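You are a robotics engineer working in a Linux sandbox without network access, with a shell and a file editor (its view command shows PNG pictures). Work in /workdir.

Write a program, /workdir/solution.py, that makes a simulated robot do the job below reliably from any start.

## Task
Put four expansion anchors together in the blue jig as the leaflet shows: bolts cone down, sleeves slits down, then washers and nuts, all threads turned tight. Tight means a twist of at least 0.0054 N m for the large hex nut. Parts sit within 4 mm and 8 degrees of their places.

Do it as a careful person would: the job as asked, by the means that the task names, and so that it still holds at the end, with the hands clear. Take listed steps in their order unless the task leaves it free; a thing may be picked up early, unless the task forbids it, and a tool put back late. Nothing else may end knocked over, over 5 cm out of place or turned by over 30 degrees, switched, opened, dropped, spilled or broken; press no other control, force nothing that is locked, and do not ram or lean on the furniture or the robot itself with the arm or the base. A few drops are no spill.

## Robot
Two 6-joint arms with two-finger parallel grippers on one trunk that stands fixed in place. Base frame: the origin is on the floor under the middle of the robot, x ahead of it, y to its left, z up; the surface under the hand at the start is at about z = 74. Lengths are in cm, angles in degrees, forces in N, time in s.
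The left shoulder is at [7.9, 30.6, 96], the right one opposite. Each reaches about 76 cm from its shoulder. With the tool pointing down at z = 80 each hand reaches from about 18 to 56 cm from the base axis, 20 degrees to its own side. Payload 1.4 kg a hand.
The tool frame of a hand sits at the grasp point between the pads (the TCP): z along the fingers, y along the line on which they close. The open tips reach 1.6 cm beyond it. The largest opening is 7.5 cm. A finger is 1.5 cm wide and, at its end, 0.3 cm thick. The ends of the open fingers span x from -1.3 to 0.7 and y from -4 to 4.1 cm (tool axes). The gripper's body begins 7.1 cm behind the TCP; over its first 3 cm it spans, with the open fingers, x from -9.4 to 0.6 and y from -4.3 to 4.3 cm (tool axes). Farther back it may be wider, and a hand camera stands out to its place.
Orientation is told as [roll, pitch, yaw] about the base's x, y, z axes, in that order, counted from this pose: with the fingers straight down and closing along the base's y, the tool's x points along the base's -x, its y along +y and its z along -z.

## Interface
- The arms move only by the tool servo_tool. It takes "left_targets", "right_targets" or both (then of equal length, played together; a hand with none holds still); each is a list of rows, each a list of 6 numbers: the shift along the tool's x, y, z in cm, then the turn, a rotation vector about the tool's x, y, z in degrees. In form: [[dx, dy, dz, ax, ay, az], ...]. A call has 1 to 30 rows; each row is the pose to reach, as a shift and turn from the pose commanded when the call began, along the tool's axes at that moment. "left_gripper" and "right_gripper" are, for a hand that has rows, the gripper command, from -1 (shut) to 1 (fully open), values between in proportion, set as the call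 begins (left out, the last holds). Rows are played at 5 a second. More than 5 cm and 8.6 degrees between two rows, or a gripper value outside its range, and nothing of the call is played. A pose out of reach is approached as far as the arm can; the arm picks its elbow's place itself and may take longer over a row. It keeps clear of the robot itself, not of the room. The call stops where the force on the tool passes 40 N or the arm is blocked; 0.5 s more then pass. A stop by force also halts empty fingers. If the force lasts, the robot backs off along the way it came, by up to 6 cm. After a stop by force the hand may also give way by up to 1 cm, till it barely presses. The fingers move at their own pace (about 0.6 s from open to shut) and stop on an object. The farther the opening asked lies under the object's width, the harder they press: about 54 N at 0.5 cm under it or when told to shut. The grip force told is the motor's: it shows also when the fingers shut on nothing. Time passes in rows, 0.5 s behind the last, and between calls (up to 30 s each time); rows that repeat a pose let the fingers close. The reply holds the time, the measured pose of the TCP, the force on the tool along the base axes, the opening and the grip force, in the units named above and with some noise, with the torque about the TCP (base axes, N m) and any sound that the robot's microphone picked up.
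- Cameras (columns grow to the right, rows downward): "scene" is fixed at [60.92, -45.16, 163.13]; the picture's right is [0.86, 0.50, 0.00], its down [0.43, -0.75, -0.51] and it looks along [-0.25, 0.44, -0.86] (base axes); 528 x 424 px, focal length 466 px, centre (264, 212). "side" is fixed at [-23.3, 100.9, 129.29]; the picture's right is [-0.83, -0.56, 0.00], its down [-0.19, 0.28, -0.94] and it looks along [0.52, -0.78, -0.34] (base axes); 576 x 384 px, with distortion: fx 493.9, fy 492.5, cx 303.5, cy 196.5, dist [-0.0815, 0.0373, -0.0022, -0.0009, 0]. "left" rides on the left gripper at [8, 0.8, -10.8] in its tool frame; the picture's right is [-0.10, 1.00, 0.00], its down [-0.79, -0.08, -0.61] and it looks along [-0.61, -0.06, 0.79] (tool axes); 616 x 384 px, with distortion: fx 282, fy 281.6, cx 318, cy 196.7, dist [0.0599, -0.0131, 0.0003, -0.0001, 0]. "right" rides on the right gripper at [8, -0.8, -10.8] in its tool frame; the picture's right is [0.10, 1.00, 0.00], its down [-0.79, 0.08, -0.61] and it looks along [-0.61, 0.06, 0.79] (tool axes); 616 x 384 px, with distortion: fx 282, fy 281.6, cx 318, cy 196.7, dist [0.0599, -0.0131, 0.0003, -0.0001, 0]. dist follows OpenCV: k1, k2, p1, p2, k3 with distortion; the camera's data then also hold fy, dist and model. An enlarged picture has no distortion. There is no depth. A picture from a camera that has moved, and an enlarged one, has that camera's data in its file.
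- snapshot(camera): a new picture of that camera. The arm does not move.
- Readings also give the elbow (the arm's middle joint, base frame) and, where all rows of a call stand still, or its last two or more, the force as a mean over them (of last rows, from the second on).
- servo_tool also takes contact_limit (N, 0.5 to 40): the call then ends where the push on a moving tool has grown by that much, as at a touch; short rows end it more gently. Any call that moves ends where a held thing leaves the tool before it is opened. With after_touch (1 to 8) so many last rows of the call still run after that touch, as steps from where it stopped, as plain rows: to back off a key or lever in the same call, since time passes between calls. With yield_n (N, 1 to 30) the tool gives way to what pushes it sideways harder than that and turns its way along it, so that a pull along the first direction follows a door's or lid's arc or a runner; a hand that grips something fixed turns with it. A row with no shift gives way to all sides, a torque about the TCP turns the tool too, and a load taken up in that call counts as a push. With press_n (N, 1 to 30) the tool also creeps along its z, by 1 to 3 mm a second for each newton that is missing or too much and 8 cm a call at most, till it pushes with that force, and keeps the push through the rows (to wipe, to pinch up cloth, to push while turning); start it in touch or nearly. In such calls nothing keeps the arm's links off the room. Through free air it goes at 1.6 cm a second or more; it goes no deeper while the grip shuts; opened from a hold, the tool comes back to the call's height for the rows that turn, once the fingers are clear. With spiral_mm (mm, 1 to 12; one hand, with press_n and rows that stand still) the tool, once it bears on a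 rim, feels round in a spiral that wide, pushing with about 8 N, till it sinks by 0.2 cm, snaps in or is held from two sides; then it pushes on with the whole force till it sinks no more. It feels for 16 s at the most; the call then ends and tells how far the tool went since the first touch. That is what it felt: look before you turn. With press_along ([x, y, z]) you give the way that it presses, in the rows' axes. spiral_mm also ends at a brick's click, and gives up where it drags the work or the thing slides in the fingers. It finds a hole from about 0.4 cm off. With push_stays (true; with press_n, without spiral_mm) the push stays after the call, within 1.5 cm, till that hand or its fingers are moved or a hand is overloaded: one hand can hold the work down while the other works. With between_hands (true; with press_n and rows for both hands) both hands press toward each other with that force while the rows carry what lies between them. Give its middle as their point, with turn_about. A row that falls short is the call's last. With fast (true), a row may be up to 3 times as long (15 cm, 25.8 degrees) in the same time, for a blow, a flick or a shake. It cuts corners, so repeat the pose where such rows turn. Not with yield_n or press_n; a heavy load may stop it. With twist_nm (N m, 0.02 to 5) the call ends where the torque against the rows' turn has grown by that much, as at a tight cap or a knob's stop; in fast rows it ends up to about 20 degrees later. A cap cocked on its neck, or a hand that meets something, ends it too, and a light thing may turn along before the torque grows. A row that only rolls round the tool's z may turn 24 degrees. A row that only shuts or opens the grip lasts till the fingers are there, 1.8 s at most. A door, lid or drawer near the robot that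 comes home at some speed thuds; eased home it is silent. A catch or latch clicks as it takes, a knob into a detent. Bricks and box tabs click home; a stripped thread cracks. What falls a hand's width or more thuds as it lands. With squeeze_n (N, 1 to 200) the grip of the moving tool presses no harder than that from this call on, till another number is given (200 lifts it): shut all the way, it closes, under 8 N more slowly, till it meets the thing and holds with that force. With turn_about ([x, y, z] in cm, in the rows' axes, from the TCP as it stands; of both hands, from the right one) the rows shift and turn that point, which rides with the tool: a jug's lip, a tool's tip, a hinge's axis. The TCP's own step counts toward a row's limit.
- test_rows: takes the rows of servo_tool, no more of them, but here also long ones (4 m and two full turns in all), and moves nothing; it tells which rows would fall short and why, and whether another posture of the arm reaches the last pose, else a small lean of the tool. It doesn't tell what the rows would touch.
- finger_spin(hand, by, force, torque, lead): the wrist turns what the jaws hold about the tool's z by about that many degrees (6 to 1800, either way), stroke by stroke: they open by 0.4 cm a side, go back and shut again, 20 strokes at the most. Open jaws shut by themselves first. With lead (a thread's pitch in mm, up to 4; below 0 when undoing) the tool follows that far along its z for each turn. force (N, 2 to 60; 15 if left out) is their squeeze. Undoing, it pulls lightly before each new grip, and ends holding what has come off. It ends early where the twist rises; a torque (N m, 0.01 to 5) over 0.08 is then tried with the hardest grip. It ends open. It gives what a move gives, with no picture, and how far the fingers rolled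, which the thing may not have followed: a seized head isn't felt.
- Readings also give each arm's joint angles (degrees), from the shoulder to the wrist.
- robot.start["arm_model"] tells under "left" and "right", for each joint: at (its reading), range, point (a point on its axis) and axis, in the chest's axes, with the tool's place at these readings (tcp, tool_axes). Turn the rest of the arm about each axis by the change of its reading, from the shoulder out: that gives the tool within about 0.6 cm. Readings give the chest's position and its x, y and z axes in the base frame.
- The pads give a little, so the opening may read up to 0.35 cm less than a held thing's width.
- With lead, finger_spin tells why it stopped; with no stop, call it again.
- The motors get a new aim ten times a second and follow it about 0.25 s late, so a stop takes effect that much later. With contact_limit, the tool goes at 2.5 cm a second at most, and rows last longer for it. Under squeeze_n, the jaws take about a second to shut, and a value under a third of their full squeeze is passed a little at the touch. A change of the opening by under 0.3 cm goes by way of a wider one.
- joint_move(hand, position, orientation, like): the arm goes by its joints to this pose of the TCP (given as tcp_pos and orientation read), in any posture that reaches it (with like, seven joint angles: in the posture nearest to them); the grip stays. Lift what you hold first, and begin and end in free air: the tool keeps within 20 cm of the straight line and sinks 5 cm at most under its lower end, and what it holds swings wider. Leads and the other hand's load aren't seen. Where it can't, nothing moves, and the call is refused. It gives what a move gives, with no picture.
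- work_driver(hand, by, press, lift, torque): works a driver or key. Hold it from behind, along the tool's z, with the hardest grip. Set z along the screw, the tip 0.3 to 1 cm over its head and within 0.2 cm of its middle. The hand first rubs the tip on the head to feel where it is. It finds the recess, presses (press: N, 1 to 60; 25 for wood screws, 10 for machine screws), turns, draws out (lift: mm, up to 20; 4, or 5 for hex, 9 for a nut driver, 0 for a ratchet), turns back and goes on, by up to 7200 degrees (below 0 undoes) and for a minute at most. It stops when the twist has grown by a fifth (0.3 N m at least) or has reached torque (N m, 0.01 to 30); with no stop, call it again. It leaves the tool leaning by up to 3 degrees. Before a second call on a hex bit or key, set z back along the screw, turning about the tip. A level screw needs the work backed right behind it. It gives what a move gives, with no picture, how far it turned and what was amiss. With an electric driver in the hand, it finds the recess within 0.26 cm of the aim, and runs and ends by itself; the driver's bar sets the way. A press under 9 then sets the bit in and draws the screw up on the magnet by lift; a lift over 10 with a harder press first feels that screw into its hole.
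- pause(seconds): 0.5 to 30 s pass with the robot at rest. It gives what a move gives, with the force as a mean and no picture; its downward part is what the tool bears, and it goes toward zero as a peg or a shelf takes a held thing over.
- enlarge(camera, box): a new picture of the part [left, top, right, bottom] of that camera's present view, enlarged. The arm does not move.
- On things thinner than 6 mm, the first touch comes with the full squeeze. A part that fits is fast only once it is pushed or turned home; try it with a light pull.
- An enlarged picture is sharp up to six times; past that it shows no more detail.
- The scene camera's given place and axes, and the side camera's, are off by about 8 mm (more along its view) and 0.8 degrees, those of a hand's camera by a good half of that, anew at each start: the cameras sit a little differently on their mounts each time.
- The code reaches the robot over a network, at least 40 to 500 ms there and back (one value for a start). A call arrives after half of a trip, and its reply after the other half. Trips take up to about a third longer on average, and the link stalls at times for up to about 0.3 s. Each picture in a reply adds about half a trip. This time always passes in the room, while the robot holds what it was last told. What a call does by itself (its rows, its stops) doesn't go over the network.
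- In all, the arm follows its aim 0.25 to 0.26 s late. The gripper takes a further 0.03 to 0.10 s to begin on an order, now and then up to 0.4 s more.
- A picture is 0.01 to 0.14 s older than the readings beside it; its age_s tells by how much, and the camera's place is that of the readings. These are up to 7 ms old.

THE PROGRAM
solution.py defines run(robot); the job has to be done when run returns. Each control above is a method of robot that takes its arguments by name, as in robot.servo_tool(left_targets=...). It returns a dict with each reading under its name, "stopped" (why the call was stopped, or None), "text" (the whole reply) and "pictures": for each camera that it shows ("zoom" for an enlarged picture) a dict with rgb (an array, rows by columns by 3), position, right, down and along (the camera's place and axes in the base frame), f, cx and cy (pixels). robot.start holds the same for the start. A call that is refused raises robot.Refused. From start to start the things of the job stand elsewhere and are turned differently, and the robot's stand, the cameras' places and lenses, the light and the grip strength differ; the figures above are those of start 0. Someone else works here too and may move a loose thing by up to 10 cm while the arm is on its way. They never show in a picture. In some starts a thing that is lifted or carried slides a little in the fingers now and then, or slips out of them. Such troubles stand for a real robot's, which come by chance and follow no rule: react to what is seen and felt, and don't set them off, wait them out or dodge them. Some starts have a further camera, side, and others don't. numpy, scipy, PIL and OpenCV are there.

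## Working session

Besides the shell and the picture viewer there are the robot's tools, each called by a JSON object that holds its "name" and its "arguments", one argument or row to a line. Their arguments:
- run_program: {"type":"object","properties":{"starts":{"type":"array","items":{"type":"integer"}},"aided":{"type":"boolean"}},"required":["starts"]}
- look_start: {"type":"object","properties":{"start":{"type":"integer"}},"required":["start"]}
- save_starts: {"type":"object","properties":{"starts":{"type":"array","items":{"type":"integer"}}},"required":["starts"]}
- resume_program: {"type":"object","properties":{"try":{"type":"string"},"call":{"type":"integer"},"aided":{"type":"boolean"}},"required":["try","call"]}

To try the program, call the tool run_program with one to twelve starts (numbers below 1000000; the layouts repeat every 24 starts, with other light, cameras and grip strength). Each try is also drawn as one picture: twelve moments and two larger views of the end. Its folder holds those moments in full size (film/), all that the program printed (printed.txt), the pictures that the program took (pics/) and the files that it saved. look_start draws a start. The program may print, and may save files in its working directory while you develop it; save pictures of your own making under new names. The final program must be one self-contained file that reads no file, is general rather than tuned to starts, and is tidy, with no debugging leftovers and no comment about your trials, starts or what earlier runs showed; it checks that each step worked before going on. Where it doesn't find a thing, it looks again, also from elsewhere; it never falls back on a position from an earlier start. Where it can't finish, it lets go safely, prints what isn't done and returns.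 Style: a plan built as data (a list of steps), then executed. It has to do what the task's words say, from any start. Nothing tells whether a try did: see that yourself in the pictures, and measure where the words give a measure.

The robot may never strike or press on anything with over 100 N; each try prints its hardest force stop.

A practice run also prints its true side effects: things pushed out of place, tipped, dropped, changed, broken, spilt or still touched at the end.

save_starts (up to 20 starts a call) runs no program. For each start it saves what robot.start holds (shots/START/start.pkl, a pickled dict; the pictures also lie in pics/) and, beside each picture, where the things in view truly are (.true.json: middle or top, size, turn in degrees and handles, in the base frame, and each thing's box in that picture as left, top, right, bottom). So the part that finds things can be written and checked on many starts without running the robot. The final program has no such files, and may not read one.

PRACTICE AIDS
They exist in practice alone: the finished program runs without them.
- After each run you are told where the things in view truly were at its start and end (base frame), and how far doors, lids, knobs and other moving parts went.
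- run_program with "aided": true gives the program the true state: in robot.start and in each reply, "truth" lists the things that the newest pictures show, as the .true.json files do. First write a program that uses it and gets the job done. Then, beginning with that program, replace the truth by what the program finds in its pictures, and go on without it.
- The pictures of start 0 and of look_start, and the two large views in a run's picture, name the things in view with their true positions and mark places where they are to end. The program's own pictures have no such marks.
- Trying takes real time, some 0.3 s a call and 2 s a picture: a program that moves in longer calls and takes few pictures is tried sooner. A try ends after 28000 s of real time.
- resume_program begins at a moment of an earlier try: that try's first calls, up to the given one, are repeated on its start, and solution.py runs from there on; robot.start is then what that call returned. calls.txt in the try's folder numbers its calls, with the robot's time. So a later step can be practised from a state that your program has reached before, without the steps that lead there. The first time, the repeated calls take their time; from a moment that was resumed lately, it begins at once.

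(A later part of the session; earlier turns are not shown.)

View /workdir/dev/m.png

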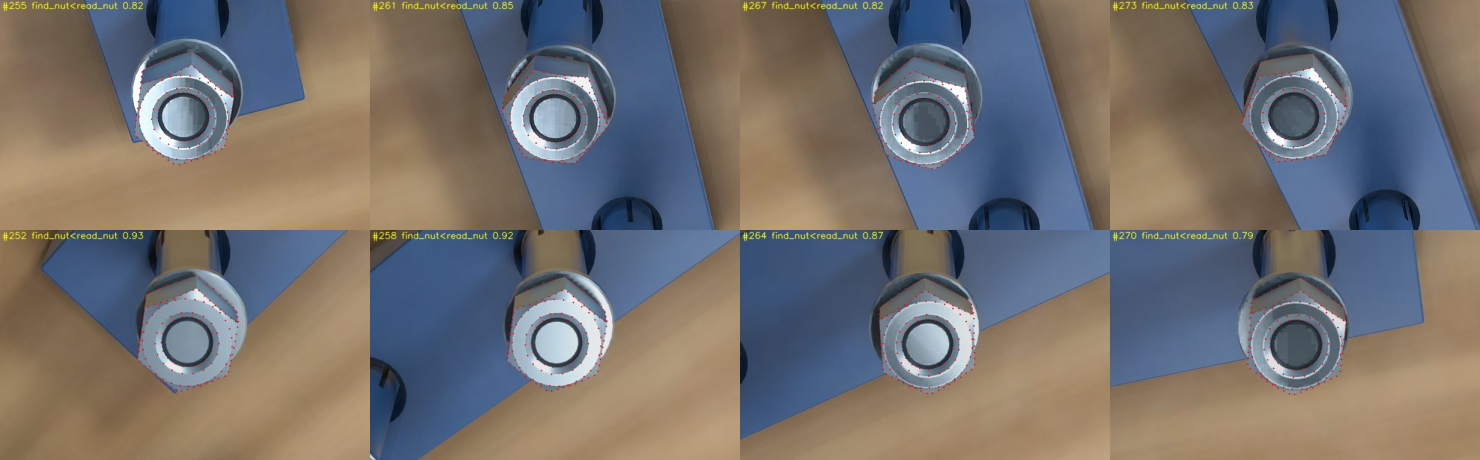

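View /workdir/runs/033_start39/film.png

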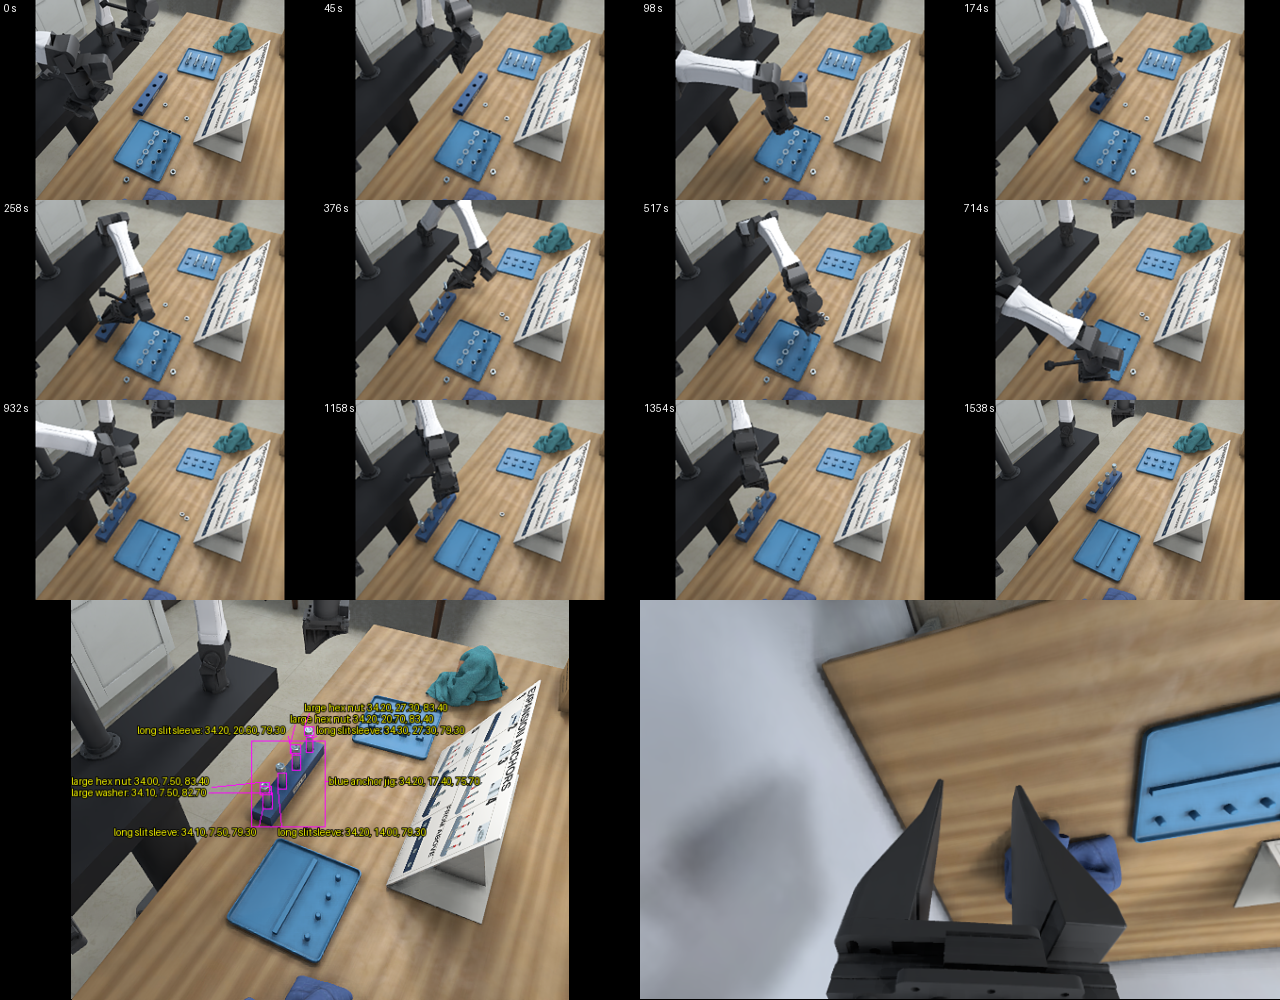

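```bash
cd /workdir && awk '/step 1 /,/step 2 /' runs/033_start39/log.txt | cut -c1-220 | head -70; cat dev/src/d_arm.py
```

```text
  61   149s ===== step 1 ('fetch_jig',) real 197 cpu 39
  61   149s slide function
  61   149s  fly right [ 28. -39.  98.]h-20l-0
  62   156s  fly left [36.99 16.97 85.8 ]h-91l-0 7.50
  64   161s  fit#37 refit<see 0.99 n178 at [37.18 15.94 77.31] yaw -91 tilt 0.2 s0.54
  65   163s  . line<slide 4 to [37.19 16.63 80.71] off [0.02 0.1  0.18] 0.4deg F [0.1 0.  1. ] g7.50  
  66   165s  . line<descend 4 to [37.19 16.63 79.21] off [ 0.08 -0.03  0.2 ] 0.4deg F [0.2 0.3 0. ] g7.50  
  67   166s  . line<descend 4 to [37.19 16.63 77.71] off [-0.05 -0.01  0.04] 0.4deg F [-0.8  0.5  0.7] g7.50  
  68   167s  . line<descend 3 to [37.19 16.63 76.71] off [ 0.1  -0.04  0.05] 0.2deg F [-1.3  0.1 -0.5] g7.50  
  69   169s  grip 0.0 -> 4.97 at [37.33 16.65 76.65] lag [-0.08  0.04 -0.16]
  70   171s  . line<drag 6 to [37.33 16.65 81.15] off [-0.35  0.1  -4.17] 1.4deg F [  1.8   0.3 -23.4] g4.97  
  71   174s  . drag<slide 12 to [36.14 17.05 81.15] off [-0.16 -0.18 -4.16] 2.1deg F [  3.4  -1.2 -24.3] g4.97  
  72   178s  . drag<slide 12 to [35.2  17.24 81.15] off [-0.47 -0.13 -4.12] 2.8deg F [  2.3  -0.2 -24.9] g4.97  
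  73   181s  . drag<slide 12 to [33.7  13.12 81.15] off [-1.63  0.16 -4.02] 4.2deg F [ -0.8  -1.3 -27.1] g4.97  
  74   184s  . drag<slide 12 to [32.07  4.59 81.15] off [-0.8   1.9  -4.07] 4.1deg F [  0.4   4.3 -21.1] g4.97  
  75   187s  . drag<slide 10 to [29.89 -3.46 81.15] off [-0.07  2.59 -4.08] 5.5deg F [  1.    5.9 -17.1] g4.97  
  76   188s  . drag<slide 2 to [29.39 -4.29 81.15] off [ 0.2   2.91 -4.07] 6.0deg F [  1.6   6.  -16. ] g4.97  
  77   189s  . drag<slide 2 to [29.03 -4.82 81.15] off [ 0.33  2.99 -4.08] 6.3deg F [  0.8   5.7 -14.9] g4.97  
  78   192s  . line<drag 9 to [29.37 -1.89 76.65] off [0.08 0.21 0.09] 0.8deg F [ 1.7 -1.2  2. ] g4.97  
  79   194s  grip 7.5 -> 7.48 at [29.36 -1.71 76.55] lag [-0.08  0.04 -0.16]
  80   196s  . line<slide 7 to [29.36 -1.71 85.55] off [ 0.01  0.06 -0.54] 0.4deg F [0.5 0.5 0.5] g7.48  
  81   196s  fit#38 refit<see 0.97 n177 at [29.37 -2.2  77.27] yaw -89 tilt 0.1 s0.52
  81   196s circle left jig@[29.37 -2.2  77.4 ] 2
  81   196s  fly left [27.47  0.42 94.52]h-54l-0 0.40
  83   199s  fit#39 refit<see 0.88 n209 at [29.38 -1.86 77.37] yaw 91 tilt 0.4 s0.52
  83   199s  fly left [26.15 -2.54 94.52]h6l-0 0.40
  85   204s  fit#40 refit<see 0.87 n294 at [29.4  -1.91 77.31] yaw 91 tilt 0.5 s0.70
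  85   204s calibrate -> (([37.02 16.37 77.4 ]h89l-0, [51.32 47.45 74.  ]h-176l-0, [49.24 -9.89 74.  ]h180l-0, [29.49 -1.85 77.4 ]h-88l-0), [1.23 1.13 1.05 1.38 0.98 5.03 4.69 1.17 0.42 3.08 1.89 2.84 3.69 0.8  1.37])
  85   204s circle right jig@[29.49 -1.85 77.4 ] 3
  85   204s  fly left [28. 39. 98.]h20l-0
  86   213s  fly right [27.41 -4.33 94.52]h50l-0 0.40
  88   217s  fit#41 refit<see 0.81 n258 at [29.8  -2.13 77.14] yaw 91 tilt 0.3 s0.59
  88   217s  fly right [30.6  -4.88 94.52]h110l-0 0.40
  90   222s  fit#42 refit<see 0.85 n253 at [29.79 -2.06 77.33] yaw 92 tilt 0.8 s0.59
  90   222s  fly right [26.3  -1.29 94.52]h-10l-0 0.40
  92   227s  fit#43 refit<see 0.87 n294 at [29.89 -2.23 77.2 ] yaw 91 tilt 0.3 s0.66
  92   227s calibrate -> (([49.12 -9.18 74.  ]h180l-0, [36.49 16.47 77.4 ]h89l-0, [29.49 -1.85 77.4 ]h-88l-0), [3.42 1.34 4.95 3.29 6.32 2.29 1.37 2.   1.29 1.58])
  92   227s ===== step 2 ('fit', 'bolt', 0) real 296 cpu 51

# ---------------------------------------------------------------------- arms

JOINTS = [0, 1, 3, 4, 5, 6]
MOUNTS = {"left": nudge(np.array([-28.42, -31.36, 91.76, 7.984, 0.784, -10.70])),
          "right": nudge(np.array([-30.555, -27.713, 81.09, 7.984, -0.79, -10.737]))}
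# Doubt in an arm's model: joint zeros, joint sag, the stand's turn and shift, the camera's turn
# about the finger tips. The left arm sets the frame, so the right one may stand farther off in it.
ARM_DOUBT = {side: np.array([2.5] * 6 + [0.3, 0.3, 0.6] + [0.4, 0.4, 0.1, off, off, 0.3] + [0.25] * 3)
             for side, off in (("left", 0.3), ("right", 2.0))}


def angle_about(axis, a, b):
    a, b = a - axis * (a @ axis), b - axis * (b @ axis)
    return math.degrees(math.atan2(np.cross(a, b) @ axis, a @ b))


class Arm:
    """One arm. All poses are true ones: the readings, corrected by what the camera has shown."""

    def __init__(self, robot, side):
        self.robot, self.side = robot, side
        self.sign = 1 if side == "left" else -1
        model = robot.start["arm_model"][side]
        chest = np.array(robot.start["chest position"])
        self.at = np.array(model["at"])[JOINTS]
        self.range = np.array(model["range"])[JOINTS]
        self.axes = unit(np.array(model["axis"])[JOINTS])
        self.points = np.array(model["point"])[JOINTS] + chest
        self.home = frame(Rotation.from_matrix(np.array(model["tool_axes"]).T).as_matrix(),
                          model["tcp"] + chest)
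        self.wrist = self.points[5] + self.axes[5] * ((self.points[4] - self.points[5]) @ self.axes[5])
        self.errors = np.zeros(len(ARM_DOUBT[side]))
        self.mount = self.seat = MOUNTS[side]
        self.lens = self.wood = None
        self.sightings = []
        self.load = None            # the part in the fingers, with its pose in tool axes
        self.resting = False
        self.take(robot.start)
        self.aim, self.lag = self.told, np.zeros(3)

    # -- readings

    def take(self, reply):
        def get(name):
            return np.array(reply[f"{self.side}_{name}"], float)
        turn = Rotation.from_euler("xyz", get("orientation"), degrees=True).as_matrix()
        self.told = frame(turn @ DOWN, get("tcp_pos"))
        self.joints = get("joint angles")[JOINTS]
        self.gap = float(get("finger_gap"))
        self.text = reply["text"]

    @property
    def tool(self):
        return self.correction(self.joints) @ self.told

    @property
    def place(self):
        return self.tool[:3, 3]

    @property
    def base(self):
        return self.points[0]

    # -- kinematics

    def chain(self, joints):
        """The joints' axes and points, and the tool's pose."""
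        T, axes, points = np.eye(4), [], []
        for axis, point, angle in zip(self.axes, self.points, joints - self.at):
            axes.append(T[:3, :3] @ axis)
            points.append(apply(T, point))
            R = rot(axis * angle)
            T = T @ frame(R, point - R @ point)
        return np.array(axes), np.array(points), T @ self.home

    def correction(self, joints, errors=None, chain=None):
        """What carries the tool from where it is read to where it is."""
        errors = self.errors if errors is None else errors
        axes, points, tool = chain or self.chain(joints)
        weights = ((points[2], 12.0), (points[3], 10.0), (apply(tool, (-4.4, 0, -12)), 12.0))
        offsets = errors[:6].copy()
        for k in range(3):
            load = sum(newton * np.cross(axes[k + 1], at - points[k + 1])[2] for at, newton in weights[k:])
            offsets[k + 1] -= errors[6 + k] * load / 100
        T = frame(p=points[0]) @ nudge(errors[9:15]) @ frame(p=-points[0])
        for axis, point, angle in zip(axes, points, offsets):
            R = rot(axis * angle)
            T = T @ frame(R, point - R @ point)
        return T

    def solve(self, T):
        """The joint angles of a pose as it is read, or None if it is too far."""
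        a, p = self.axes, self.points
        motion = T @ inv(self.home)
        wrist = apply(motion, self.wrist)
        swing = angle_about(a[0], self.wrist - p[0], wrist - p[0])
        back = rot(-a[0] * swing)
        wrist, R = p[0] + back @ (wrist - p[0]), back @ motion[:3, :3]
        side = math.degrees(math.asin(np.clip(R @ a[5] @ a[1], -1, 1)) - math.asin(a[5] @ a[1]))
        side *= np.sign(np.cross(a[4], a[5]) @ a[1])
        pitch = angle_about(a[1], rot(a[4] * side) @ a[5], R @ a[5])
        roll = angle_about(a[5], a[4], rot(-a[4] * side) @ rot(-a[1] * pitch) @ R @ a[4])
        span = wrist - rot(a[1] * pitch) @ (self.wrist - p[3]) - p[1]
        upper, fore = p[2] - p[1], p[3] - p[2]
        bend = (span @ span - upper @ upper - fore @ fore) / (2 * norm(upper) * norm(fore))
        if abs(bend) > 1:
            return None
        elbow = math.degrees(math.acos(bend)) - angle_about(a[1], upper, fore)
        shoulder = angle_about(a[1], upper + rot(a[1] * elbow) @ fore, span)
        return wrap(self.at + [swing, shoulder, elbow, pitch - shoulder - elbow, side, roll])

    def posture(self, T, rounds=3):
        """The joint readings and the read pose that put the tool at T, or None."""
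        joints, told = self.solve(T), T
        for _ in range(rounds):
            if joints is None:
                return None
            told = inv(self.correction(joints)) @ T
            joints = self.solve(told)
        return None if joints is None else (joints, told)

    def ease(self, T):
        """Degrees to spare in the joints at T; below zero where the arm should not go."""
        found = self.posture(T, 1)
        if found is None:
            return -90.0
        joints = found[0]
        spare = min((joints - self.range[:, 0]).min(), (self.range[:, 1] - joints).min(), joints[2] - 30)
        corners = apply(T, [(9, 0, -11), (-9, 0, -9), (-4.4, 0, -17), (-4.4, 7, -9), (-4.4, -7, -9)])
        room = np.maximum(corners[:, 0] - 16, corners[:, 2] - 108).min()
        return min(spare, 5 * room + 5) if room > 0 else 5 * room

    # -- moving

    def play(self, poses, gap=None, wait=0, **options):
        """Runs through true poses, after some still rows. Tells whether it came to the end without a stop."""
        aims = []
        for T in poses:
            found = self.posture(T)
            aims.append(shifted(found[1] if found else inv(self.correction(self.joints)) @ T, self.lag))
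        rows, last, pace = [self.aim] * wait, self.aim, 3 if options.get("fast") else 1
        for aim in aims:
            far, turn = apart(last, aim)
            count = math.ceil(max(far / 4.8, turn / 8.4, 1e-6) / pace)
            rows += [between(last, aim, (k + 1) / count) for k in range(count)]
            last = aim
        self.resting = False
        if gap is not None:
            options.update(self.opening(gap))
        size = math.ceil(len(rows) / math.ceil(len(rows) / 30))
        return all(self.send(rows[first:first + size], **options) for first in range(0, len(rows), size))

    def send(self, rows, **options):
        steps = [np.roll(unnudge(inv(self.aim) @ T), 3).tolist() for T in rows]
        reply = self.robot.servo_tool(**{f"{self.side}_targets": steps}, **options)
        self.take(reply)
        self.aim = rows[-1]
        if reply["stopped"] or "out of reach" in reply["text"]:
            self.resume()
            return False
        return True

    def resume(self):
        """Takes up from where the arm stands, after a move that it has ended by itself."""
        self.aim, self.lag = self.told, np.zeros(3)

    def line(self, T, step=2.5, rest=1, **options):
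        """Moves straight to T, at `step` cm a row."""
        start = self.correction(self.joints) @ shifted(self.aim, -self.lag)
        far, turn = apart(start, T)
        count = math.ceil(max(far / step, turn / 8, 1e-6))
        return self.play([between(start, T, (k + 1) / count) for k in range(count)] + [T] * rest, **options)

    def relax(self):
        """Stops pressing on whatever the hand has come to rest against."""
        self.lag = np.zeros(3)
        self.line(self.tool, 0.5)

    def sweep(self, T):
        """Poses from here to T, evenly in the joints."""
        found = self.posture(T)
        if found is None:
            raise Trouble(f"the {self.side} hand does not reach {np.round(T[:3, 3], 1)}")
        fine = []
        for share in np.linspace(0, 1, 61):
            joints = self.joints + (found[0] - self.joints) * share
            chain = self.chain(joints)
            fine.append(self.correction(joints, chain=chain) @ chain[2])
        poses = [self.tool]
        for way, after in zip(fine[1:], fine[2:]):
            far, turn = apart(poses[-1], after)
            if far > 3.5 or turn > 8:
                poses.append(way)
        return poses + [T]

    def descend(self, T, heights, point=(0, 0, TIP), **options):
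        """Brings a point of the tool down to where it lies at T, by way of some heights over it.

        Each step makes up for part of the last one's miss. None goes back up, since friction
        would then hold the joints on their other side.
        """
        for height in heights:
            self.line(shifted(T, Z * height), 0.7, **options)
            self.correct(shifted(T, Z * height), point)

    def correct(self, T, point):
        """Leads the aim by part of the miss between the tool and T, where it was sent."""
        self.lag = np.clip(self.lag + 0.55 * (apply(T, point) - apply(self.tool, point)), -1.0, 1.0)

    def grip(self, gap, **options):
        """Sets the fingers, with the arm holding still."""
        for _ in range(2):
            if self.send([self.aim] * 4, **self.opening(gap), **options):
                return

    def opening(self, gap):
        return {f"{self.side}_gripper": float(np.clip(2 * gap / FULL_GAP - 1, -1, 1))}

    # -- looking

    def look(self, points=None, margin=0.0):
        """A picture from the hand: all of it, or enlarged to some points with a margin in cm."""
        if points is None:
            view = View(self.robot.snapshot(camera=self.side)["pictures"][self.side])
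            self.lens = view.focal, view.centre, view.size
        else:
            focal, centre, size = self.lens
            local = apply(inv(self.tool @ self.mount), np.atleast_2d(points))
            pixels = local[:, :2] / np.maximum(local[:, 2:], 1) * focal + centre
            half = np.ptp(pixels, axis=0) / 2 + margin * focal / max(local[:, 2].mean(), 1)
            half = size * np.clip((half / size).max(), 1 / 12, 1 / 2)
            middle = np.clip((pixels.min(0) + pixels.max(0)) / 2, half, size - half)
            box = np.round(np.r_[middle - half, middle + half]).astype(int).tolist()
            view = View(self.robot.enlarge(camera=self.side, box=box)["pictures"]["zoom"])
        view.joints = self.joints
        self.locate(view)
        for hull in gripper_hulls(self.gap):
            view.hide(apply(view.tool, hull), 0.15 if points is None else 0.06)
        return view

    def locate(self, view):
        """Gives a picture the true poses of its camera and of the tool."""
        view.read = view.told @ inv(MOUNTS[self.side])
        view.tool = self.correction(view.joints) @ view.read
        view.pose = view.tool @ self.mount

    def find_fingers(self):
        """Measures how the camera sits on the hand, from the fingers' outline."""
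        wide = self.look()
        views = [wide, self.look(apply(self.tool, (0, 0, 0.3)), 3.25)]
        for view in views:
            view.pose, view.hidden[:] = MOUNTS[self.side], 0
        shape = finger_shape(self.gap)
        start = search(wide, shape, [np.eye(4)], 0.12, 1.6 * X, 1.6 * Y, 1.6 * Z)[1]
        for some in (views[:1], views):
            fit = Fit(some, shape, np.eye(4), [0.2, 0.2, 0.2, 0.4, 0.4, 0.4], start=start)
            start = fit.pose
        self.seat = self.mount = inv(fit.pose) @ MOUNTS[self.side]
        return fit.score

    def note(self, view, thing, fit):
        """Keeps a sighting of a thing for the calibration."""
        jitter = np.diag(np.array([0.08, 0.08, 0.12, 0.05, 0.05, 0.03]) ** 2)
        weigh = np.linalg.inv(np.linalg.cholesky(fit.covariance + jitter))
        self.sightings.append((view.joints, view.read, thing, inv(view.pose) @ fit.pose, weigh))

    def calibrate(self, fixed):
        """Fits the arm's model to its sightings, and the level poses of all things sighted but one.

        Returns those poses and each sighting's miss.
        """
        things = list(dict.fromkeys(sighting[2] for sighting in self.sightings))
        chains = [self.chain(sighting[0]) for sighting in self.sightings]
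        spread, count, tips = ARM_DOUBT[self.side], len(self.errors), frame(p=(0, 0, TIP))

        def unpack(x):
            errors = x[:count] * spread
            poses = {thing: thing.pose @ flat(*w * (3, 3, 10) * (thing is not fixed), 0)
                     for thing, w in zip(things, x[count:].reshape(-1, 3))}
            return errors, tips @ frame(rot(errors[15:])) @ inv(tips) @ self.seat, poses

        def misses(x):
            errors, mount, poses = unpack(x)
            return np.concatenate([x] + [
                weigh @ unnudge(inv(self.correction(joints, errors, chain) @ read @ mount @ seen) @ poses[thing])
                for chain, (joints, read, thing, seen, weigh) in zip(chains, self.sightings)])

        start = np.r_[self.errors / spread, np.zeros(3 * len(things))]
        result = least_squares(misses, start, loss="soft_l1", f_scale=2.0, ftol=1e-4)
        self.errors, self.mount, poses = unpack(result.x)
        return poses, abs(result.fun[len(start):]).reshape(-1, 6).max(1)
```

```bash
cd /workdir && cat dev/src/a_geom.py dev/src/b_view.py dev/src/c_shapes.py
```

```text
import contextlib
import copy
import functools
import itertools
import math
from dataclasses import dataclass

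import cv2
import numpy as np
from scipy import ndimage as ndi
from scipy.optimize import least_squares
from scipy.spatial.transform import Rotation

# ---------------------------------------------------------------- sizes (cm)

TABLE = 74.0
JIG_LENGTH, JIG_WIDTH, JIG_HEIGHT = 26.0, 5.0, 3.4
JIG_TOP = TABLE + JIG_HEIGHT
HOLES = (-9.9, -3.3, 3.3, 9.9)
NUT_FLATS, NUT_HEIGHT = 1.9, 1.0
NUT_HOLD = 30.0                 # the hand's heading from the nut's x at which the pads lie firmly
TRAY_HALF = {"bolt tray": (10.05, 10.15), "sleeve tray": (10.0, 10.57)}
TRAY_FLOOR, TRAY_RIM = 0.4, 1.0
LEAFLET_HALF = 21.0
TIP = 1.6                       # the finger tips lie this far beyond the TCP
FULL_GAP = 7.5
UNSEEN = 0.15                   # the match granted to an edge that is out of view

X, Y, Z = np.eye(3)
DOWN = np.diag([-1.0, 1.0, -1.0])


class Trouble(Exception):
    """A step did not work."""


# ------------------------------------------------------------------ geometry

def rot(v):
    """Rotation matrix of a rotation vector in degrees."""
    return cv2.Rodrigues(np.radians(np.asarray(v, float)))[0]


def unrot(R):
    return Rotation.from_matrix(R).as_rotvec(degrees=True)


def frame(R=None, p=(0, 0, 0)):
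    T = np.eye(4)
    T[:3, 3] = p
    if R is not None:
        T[:3, :3] = R
    return T


def inv(T):
    return frame(T[:3, :3].T, -T[:3, :3].T @ T[:3, 3])


def apply(T, points):
    return np.asarray(points, float) @ T[:3, :3].T + T[:3, 3]


def shifted(T, d):
    return frame(T[:3, :3], T[:3, 3] + d)


def flat(x, y, yaw=0.0, z=TABLE):
    """A level pose."""
    return frame(rot(Z * yaw), (x, y, z))


def yaw_of(T):
    return bearing(T[:3, 0])


def turned(T, point, turn):
    """The pose T, turned by a rotation vector about a point."""
    R = rot(turn)
    return frame(R, point - R @ point) @ T


def nudge(x):
    """Pose of six numbers: a rotation vector, then a shift."""
    return frame(rot(x[:3]), x[3:6])


def unnudge(T):
    return np.r_[unrot(T[:3, :3]), T[:3, 3]]


def norm(v):
    return float(np.linalg.norm(v))


def unit(v):
    return v / np.linalg.norm(v, axis=-1, keepdims=True)


def bearing(v):
    return math.degrees(math.atan2(v[1], v[0]))


def level(degrees):
    """Horizontal unit vector with that bearing."""
    return rot(Z * degrees) @ X


def wrap(angle, period=360.0):
    return (angle + period / 2) % period - period / 2


def attitude(heading, lean=0.0):
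    """Tool axes: the camera faces `heading`, the fingers lean that way from straight down."""
    return rot(Z * heading) @ rot(-Y * lean) @ DOWN


def between(A, B, share):
    turn = unrot(A[:3, :3].T @ B[:3, :3])
    return frame(A[:3, :3] @ rot(turn * share), A[:3, 3] + (B[:3, 3] - A[:3, 3]) * share)


def apart(A, B):
    """Distance and angle between two poses."""
    return norm(A[:3, 3] - B[:3, 3]), norm(unrot(A[:3, :3].T @ B[:3, :3]))



# ------------------------------------------------------------------ pictures

class View:
    """A picture without distortion, the pose of its camera, and a mask of what is hidden."""

    def __init__(self, picture):
        self.rgb = np.asarray(picture["rgb"])
        axes = np.array([picture["right"], picture["down"], picture["along"]], float).T
        self.pose = self.told = frame(Rotation.from_matrix(axes).as_matrix(), picture["position"])
        self.focal = np.array([picture["f"], picture.get("fy", picture["f"])], float)
        self.centre = np.array([picture["cx"], picture["cy"]], float) - 0.5
        self.size = np.array(self.rgb.shape[1::-1])
        self.hidden = np.zeros(self.rgb.shape[:2], np.uint8)
        if np.any(picture.get("dist", 0)):
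            K = np.vstack([np.c_[np.diag(self.focal), self.centre], Z])
            source, _ = cv2.initUndistortRectifyMap(K, np.array(picture["dist"], float), None, K,
                                                    self.size.tolist(), cv2.CV_32FC2)
            self.rgb = cv2.remap(self.rgb, source, None, cv2.INTER_CUBIC, borderMode=cv2.BORDER_REPLICATE)
            self.hidden[((source < 2) | (source > self.size - 3)).any(-1)] = 1
        self.image = cv2.GaussianBlur(self.rgb.astype(np.float32), (0, 0), 0.8)

    @property
    def eye(self):
        return self.pose[:3, 3]

    def project(self, points):
        local = apply(inv(self.pose), points)
        return local[..., :2] / np.maximum(local[..., 2:], 0.5) * self.focal + self.centre

    def ray(self, pixels):
        xy = (np.asarray(pixels, float) - self.centre) / self.focal
        return unit(np.concatenate([xy, np.ones_like(xy[..., :1])], -1)) @ self.pose[:3, :3].T

    def on_level(self, pixels, z):
        ray = self.ray(pixels)
        return self.eye + ray * (z - self.eye[2]) / np.minimum(ray[..., 2:], -1e-3)

    def scale(self, point):
        """Pixels per cm at a point."""
        return self.focal[0] / max(apply(inv(self.pose), point)[2], 1.0)

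    def sample(self, pixels, image=None):
        """Interpolated values at a two-dimensional array of pixels."""
        image = self.image if image is None else image
        return cv2.remap(image, pixels.astype(np.float32), None, cv2.INTER_LINEAR,
                         borderMode=cv2.BORDER_REPLICATE)

    def shows(self, pixels, margin=3):
        inside = ((pixels >= margin) & (pixels < self.size - margin)).all(-1)
        at = np.clip(pixels, 0, self.size - 1).astype(int)
        return inside & (self.hidden[at[..., 1], at[..., 0]] == 0)

    def hide(self, points, margin=0.0):
        """Masks the convex hull of some points, grown by a margin in cm."""
        hull = cv2.convexHull(np.clip(self.project(points), -9000, 9000).astype(np.int32))
        cv2.fillConvexPoly(self.hidden, hull, 1)
        grow = int(2 * margin * min(self.scale(np.mean(points, 0)), self.focal[0] / 5))
        if grow:
            cv2.polylines(self.hidden, [hull], True, 1, grow)

    def uncover(self, points):
        """Takes the mask off the convex hull of some points."""
        if len(points) > 2:
            cv2.fillConvexPoly(self.hidden, cv2.convexHull(self.project(points).astype(np.int32)), 0)

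    def without(self, hulls, margin):
        """A copy of the picture with some more things masked."""
        other = copy.copy(self)
        other.hidden = self.hidden.copy()
        for hull in hulls:
            other.hide(hull, margin)
        return other

    def tint(self):
        """For each pixel, how much bluer than red and how green it is, whatever the light."""
        red, green, blue = np.moveaxis(np.log(self.image + 8), -1, 0)
        return np.dstack([blue - red, green - (red + blue) / 2])

    def blueness(self):
        """A copy of the picture in which only the outlines of blue things show."""
        other = copy.copy(self)
        other.image = np.repeat(np.clip(self.tint()[..., :1], -0.2, 0.55) * 80, 3, -1)
        return other

    def edge_maps(self, blur):
        """How much each pixel looks like an edge, for twelve directions of the edge's normal."""
        image = cv2.GaussianBlur(self.image, (0, 0), 0.5 * blur)
        dx, dy = (cv2.Sobel(image, cv2.CV_32F, *order) * math.sqrt(blur) / 8 for order in ((1, 0), (0, 1)))
        xx, xy, yy = (dx * dx).sum(-1), (dx * dy).sum(-1), (dy * dy).sum(-1)
        maps = []
        for angle in np.arange(12) * np.pi / 12:
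            c, s = math.cos(angle), math.sin(angle)
            across = np.maximum(c * c * xx + 2 * c * s * xy + s * s * yy, 0)
            along, across = np.sqrt(np.maximum(xx + yy - across, 0)), np.sqrt(across)
            edge = np.maximum(across - 1.5 * along, 0) / (across + 5)
            edge[self.hidden > 0] = UNSEEN
            edge[[0, -1]] = edge[:, [0, -1]] = UNSEEN
            maps.append(cv2.GaussianBlur(edge, (0, 0), 0.5 * blur))
        return np.array(maps)


def segment(a, b, count):
    """Points on a straight edge, each with the edge's direction."""
    a, b = np.array(a, float), np.array(b, float)
    share = (np.arange(count)[:, None] + 0.5) / count
    return np.hstack([a + (b - a) * share, np.tile(unit(b - a), (count, 1))])


def ring(radius, z, count, x=0.0):
    angle = np.arange(count) * 2 * np.pi / count
    c, s, o = np.cos(angle), np.sin(angle), np.zeros(count)
    return np.stack([x + radius * c, radius * s, z + o, -s, c, o], 1)


def outline(view, shape, T, everywhere=False):
    """The visible edge points of a shape at pose T: own coordinates, pixels and normals."""
    edges = shape(apply(inv(T), view.eye))
    points = edges[:, :3]
    pixels = view.project(apply(T, points))
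    along = view.project(apply(T, points + 0.01 * edges[:, 3:])) - pixels
    normals = unit(along[:, ::-1] * [1, -1] + 1e-9)
    seen = view.shows(pixels) | everywhere
    return points[seen], pixels[seen], normals[seen]


def grid(step, *reaches):
    """Shifts at that spacing along some vectors, either way and as far as each is long."""
    shifts = np.zeros((1, 3))
    for reach in reaches:
        count = round(norm(reach) / step)
        shifts = (shifts[:, None] + np.linspace(-1, 1, 2 * count + 1)[:, None] * reach).reshape(-1, 3)
    return shifts


def match(view, maps, shape, T, shifts, all_round=False):
    """How well a shape's outline lies on edges, for each shift of it from the pose T.

    With `all_round`, its edges in one direction alone do not make a match.
    """
    points, _, normals = outline(view, shape, T, everywhere=True)
    bins = np.round(np.arctan2(normals[:, 1], normals[:, 0]) / np.pi * 12).astype(np.int32) % 12
    local = apply(inv(view.pose) @ T, points).astype(np.float32).T
    moves = (shifts @ view.pose[:3, :3]).astype(np.float32).T[:, :, None]
    depth = np.maximum(local[2] + moves[2], 1.0)
    column, row = (np.clip((local[k] + moves[k]) / depth * float(view.focal[k]) + float(view.centre[k] + 0.5),
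                           0, view.size[k] - 1).astype(np.int32) for k in (0, 1))
    values = maps[bins, row, column]
    if all_round:
        main = (bins - np.bincount(bins).argmax() + 2) % 12 < 5
        return np.sqrt(values[:, main].mean(1) * values[:, ~main].mean(1))
    return values.mean(1)


def search(view, shape, poses, step, *reaches):
    """The best match among some poses, each shifted over a grid: its score and pose."""
    maps = view.edge_maps(max(1.0, step * view.scale(poses[0][:3, 3])))
    shifts, best = grid(step, *reaches), (-1.0, None)
    distrust = 0.02 * (shifts ** 2).sum(1) / max(map(norm, reaches)) ** 2
    for T in poses:
        scores = match(view, maps, shape, T, shifts) - distrust
        if scores.max() > best[0]:
            best = float(scores.max()), shifted(T, shifts[scores.argmax()])
    return best


def nearest_edges(view, pixels, normals, reach):
    """Offset along each normal to the best colour edge, and that edge's strength."""
    steps = np.arange(-reach - 1, reach + 1.01, 0.5)
    colours = view.sample(pixels[:, None] + normals[:, None] * steps[:, None])
    slope = np.linalg.norm(colours[:, 2:] - colours[:, :-2], axis=-1)
    steps = steps[2:-2]
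    before, here, after = slope[:, :-2], slope[:, 1:-1], slope[:, 2:]
    peak = (here >= before) & (here >= after)
    best = np.argmax(peak * np.sqrt(here) * (1 - 0.6 * (steps / reach) ** 2), 1)
    row = np.arange(len(pixels))
    a, b, c = before[row, best], here[row, best], after[row, best]
    fine = np.clip(0.5 * (a - c) / np.minimum(a - 2 * b + c, -1e-6), -0.5, 0.5)
    return steps[best] + 0.5 * fine, b * peak[row, best]


class Fit:
    """A shape laid onto the edges in pictures.

    `spread` is the doubt in the guess: three turns, then three shifts, in the shape's own
    axes, or a root of their covariance. `score` is the share of the outline that lies on an
    edge, `count` the number of outline points in view.
    """

    def __init__(self, views, shape, guess, spread, reaches=(5, 4, 3, 2, 2), start=None):
        views = views if isinstance(views, list) else [views]
        root = np.diag(spread) if np.ndim(spread) == 1 else np.asarray(spread)
        self.pose, self.score, self.count = guess if start is None else start, 0.0, 0
        self.covariance = root @ root.T
        weights = np.linalg.pinv(root) @ unnudge(inv(guess) @ self.pose)
        self.pose = guess @ nudge(root @ weights)
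        for reach in reaches:
            rows, misses, strengths = [], [], []
            for view in views:
                points, pixels, normals = outline(view, shape, self.pose)
                if len(points) < 4:
                    continue
                grain = max(1.0, view.scale(apply(self.pose, points.mean(0))) / 35)
                offsets, strength = nearest_edges(view, pixels, normals, reach * grain)
                moved = [view.project(apply(guess @ nudge(root @ (weights + 0.01 * e)), points))
                         for e in np.eye(len(weights))]
                rows.append(np.stack([((m - pixels) * normals).sum(1) for m in moved], 1) / 0.01 / grain)
                misses.append(offsets / grain)
                strengths.append(strength)
            if not rows:
                return
            J, miss, strength = np.vstack(rows), np.concatenate(misses), np.concatenate(strengths)
            trust = np.clip((strength - 1.5) / 6, 0, 1)
            step = np.zeros(len(weights))
            for width in reach * np.array([1.0, 0.5, 0.3, 0.2, 0.2]):
                w = trust / (1 + ((miss - J @ step) / width) ** 2) ** 2
                normal = J.T @ (J * w[:, None]) + np.eye(len(weights))
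                step = np.linalg.solve(normal, J.T @ (w * miss) - weights)
            weights = weights + step
            self.pose = guess @ nudge(root @ weights)
            self.covariance = root @ np.linalg.inv(normal) @ root.T
            self.score = float(np.mean((abs(miss - J @ step) < 0.9) & (strength > 3)))
            self.count = len(miss)

    @property
    def place(self):
        return self.pose[:3, 3]

# -------------------------------------------------------------------- shapes
# A shape maps the eye's place in its own axes to the edges that show from there.

def finger_shape(gap):
    def shape(eye):
        edges = []
        for side in (-1, 1):
            def at(x, out, z):
                return x, side * (gap / 2 + out), z
            edges += [segment(at(0.48, 0.08, 1.625), at(0.48, 0.16, 1.625), 3),
                      segment(at(0.48, 0.35, 1.35), at(0.48, 0.783, -1.06), 20)[:-1],
                      segment(at(0.48, 0.783, -1.06), at(0.48, 2.047, -4.06), 20)[1:]]
            if side * eye[1] < gap / 2 - 0.3:
                edges += [segment(at(0.18, 0.006, TIP), at(-0.75, 0.006, TIP), 8)[:-1],
                          segment(at(-0.75, 0.006, TIP), at(-3.26, 0.082, -1.4), 20)[1:]]
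        return np.vstack(edges)
    return shape


def gripper_hulls(gap):
    """Convex pieces of the gripper, in tool axes."""
    cuts = ((1.63, -0.75, 0.3), (-1.06, -3.0, 0.78), (-7.1, -8.0, 3.35))
    hulls = [list(itertools.product((-9.4, 0.7), (-7.5, 7.5), (-6.0, -9.0)))]
    for side in (-1, 1):
        for pair in (cuts[:2], cuts[1:]):
            hulls.append([(x, side * (gap / 2 + out), z) for z, far, thick in pair
                          for x in (0.48, far) for out in (0, thick)])
    return [np.array(hull) for hull in hulls]


def jig_shape(empty=range(4)):
    """The jig, from the middle of its top, with the holes that are empty."""
    a, b, h = JIG_LENGTH / 2, JIG_WIDTH / 2, -JIG_HEIGHT

    def shape(eye):
        edges = []
        for s in (-1, 1):
            edges += [segment((-a, s * b, 0), (a, s * b, 0), 60),
                      segment((s * a, -b, 0), (s * a, b, 0), 16)]
            if s * eye[1] > b + 2:
                edges.append(segment((-a, s * b, h), (a, s * b, h), 30))
            if s * eye[0] > a + 2:
                edges.append(segment((s * a, -b, h), (s * a, b, h), 8))
            for t in (-1, 1):
                if (t * eye[0] > a) != (s * eye[1] > b):
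                    edges.append(segment((t * a, s * b, 0), (t * a, s * b, h), 8))
        for k in empty:
            rim = ring(0.88, -0.2, 24, HOLES[k])
            sight = eye - rim[:, :3]
            outward = (rim[:, :3] - (HOLES[k], 0, -0.2)) / 0.88
            edges.append(rim[(sight * outward).sum(1) < 0.8 * sight[:, 2]])
        return np.vstack(edges)
    return shape


def tray_shape(name):
    """A tray's silhouette, from the middle of its underside."""
    a, b = TRAY_HALF[name]

    def shape(eye):
        edges = []
        for s in (-1, 1):
            z = 0 if s * eye[0] > a else TRAY_RIM
            edges.append(segment((s * a, 1.3 - b, z), (s * a, b - 1.3, z), 40))
            z = 0 if s * eye[1] > b else TRAY_RIM
            edges.append(segment((1.3 - a, s * b, z), (a - 1.3, s * b, z), 40))
        return np.vstack(edges)
    return shape


def lathe(profile, rings, density=6):
    """A turned part. `profile` is its closed section as (radius, height), counter-clockwise;
    `rings` are the corners of it that show as lines."""
    profile = np.array(profile, float)
    section = np.zeros((2400, 300), np.uint8)
    cv2.fillPoly(section, [np.round(profile * 200 + [0, 200]).astype(np.int32)], 1)
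    section[:, 0] = section[:, 1]
    section = cv2.erode(section, np.ones((3, 3), np.uint8))
    lines = np.vstack([ring(r, z, int(5 * density)) for r, z in rings])
    steps = np.geomspace(0.03, 10, 45)[:, None, None]

    def shape(eye):
        edges, away, side = [lines], math.hypot(*eye[:2]), math.atan2(eye[1], eye[0])
        for (r0, z0), (r1, z1) in zip(profile, profile[1:]):
            facing = (r0 + (r1 - r0) / max(z1 - z0, 1e-6) * (eye[2] - z0)) / away
            if z1 - z0 > 0.2 and abs(facing) < 1:
                for angle in (side - math.acos(facing), side + math.acos(facing)):
                    c, s = math.cos(angle), math.sin(angle)
                    seen = (z1 - z0) * away / norm(eye - (0, 0, z0))
                    edges.append(segment((r0 * c, r0 * s, z0), (r1 * c, r1 * s, z1),
                                         math.ceil(density * seen)))
        edges = np.vstack(edges)
        way = edges[:, :3] + steps * unit(eye - edges[:, :3])
        rows = np.clip(way[..., 2] * 200 + 200.5, 0, 2399).astype(int)
        columns = np.clip(np.hypot(way[..., 0], way[..., 1]) * 200 + 0.5, 0, 299).astype(int)
        return edges[~section[rows, columns].any(0)]
    return shape


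def above(shape, z):
    """The part of a shape that lies above a height."""
    def part(eye):
        edges = shape(eye)
        return edges[edges[:, 2] > z]
    return part


BOLT_PROFILE = [(0, 0), (0.78, 0), (0.78, 0.12), (0.545, 2.0), (0.545, 5.45), (0.575, 5.46), (0.58, 8.6),
                (0.6, 8.7), (0.45, 9), (0, 9)]
BOLT = lathe(BOLT_PROFILE, [(0.78, 0), (0.575, 5.46), (0.45, 9)])
BOLT_END = above(lathe(BOLT_PROFILE, [(0.6, 8.7), (0.45, 9)]), 8.5)
# A held bolt is seen end on. Little of the cone's rim shows then, so that counts threefold.
HELD_BOLT = lathe(BOLT_PROFILE, [(0.78, 0)] * 3 + [(0.575, 5.46), (0.6, 8.7), (0.45, 9)])
SLEEVE = lathe([(0.65, 0), (0.8, 0), (0.8, 6.6), (0.65, 6.6)], [(0.8, 0), (0.8, 6.6), (0.65, 6.6)])
WASHER = lathe([(0.65, 0), (1.2, 0), (1.2, 0.25), (0.65, 0.25)], [(1.2, 0), (1.2, 0.25), (0.65, 0.25)])
BEVEL = [(0.655, 0), (1.2, 0), (1.2, 0.2), (1.15, 0.25), (0.69, 0.25), (0.655, 0.215)]
BEVELLED_WASHER = lathe(BEVEL, BEVEL)       # the washer with its other face up


def nut_shape(eye):
    """The nut, from the middle of its underside, with two flats facing along y."""
    turns = np.arange(6) * 60.0
    corners = np.array([level(turn) for turn in turns]) * NUT_FLATS / math.sqrt(3)
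    faces = [eye @ level(turn + 30) > NUT_FLATS / 2 for turn in turns]
    top = Z * NUT_HEIGHT
    edges = [ring(0.91, NUT_HEIGHT, 30), ring(0.645, NUT_HEIGHT, 18), ring(0.525, NUT_HEIGHT - 0.08, 18)]
    for k in range(6):
        a, b = corners[k], corners[(k + 1) % 6]
        for corner in (a, b):
            edges.append(segment(corner + top - 0.1 * Z, (a + b) / 2 + top - 0.01 * Z, 4))
            if faces[k]:
                edges.append(segment(corner + 0.1 * Z, (a + b) / 2 + 0.01 * Z, 3))
        if faces[k] != faces[k - 1]:
            edges.append(segment(a + 0.1 * Z, a + top - 0.1 * Z, 3))
    return np.vstack(edges)


def drum(radius, bottom, top):
    """Points that enclose a cylinder."""
    return np.vstack([ring(radius * 1.04, z, 12)[:, :3] for z in (bottom, top)])


def box_corners(a, b, bottom, top):
    return np.array(list(itertools.product((-a, a), (-b, b), (bottom, top))))


@dataclass
class Kind:
    """A kind of part. Its origin is the middle of the end that goes down."""
    shapes: tuple       # one for each face that may be up
    length: float
    radius: float
    width: float        # where the fingers hold it
    seat: float         # height of its origin over the jig's top, once fitted
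    hover: float        # height at which it is aimed at its place
    play: float         # how far its aim is shifted from one try to the next
    squeeze: float


KINDS = {"bolt": Kind((BOLT,), 9.0, 0.78, 1.1, -2.6, 1.5, 0.25, 200),
         "sleeve": Kind((SLEEVE,), 6.6, 0.8, 1.6, -1.43, 2.0, 0.155, 200),
         "washer": Kind((WASHER, BEVELLED_WASHER), 0.25, 1.2, 2.4, 5.17, 3.0, 0.155, 40),
         "nut": Kind((nut_shape,), NUT_HEIGHT, 1.1, NUT_FLATS, 5.42, 3.0, 0.155, 200)}
BOLT_TIP = KINDS["bolt"].seat + KINDS["bolt"].length
```

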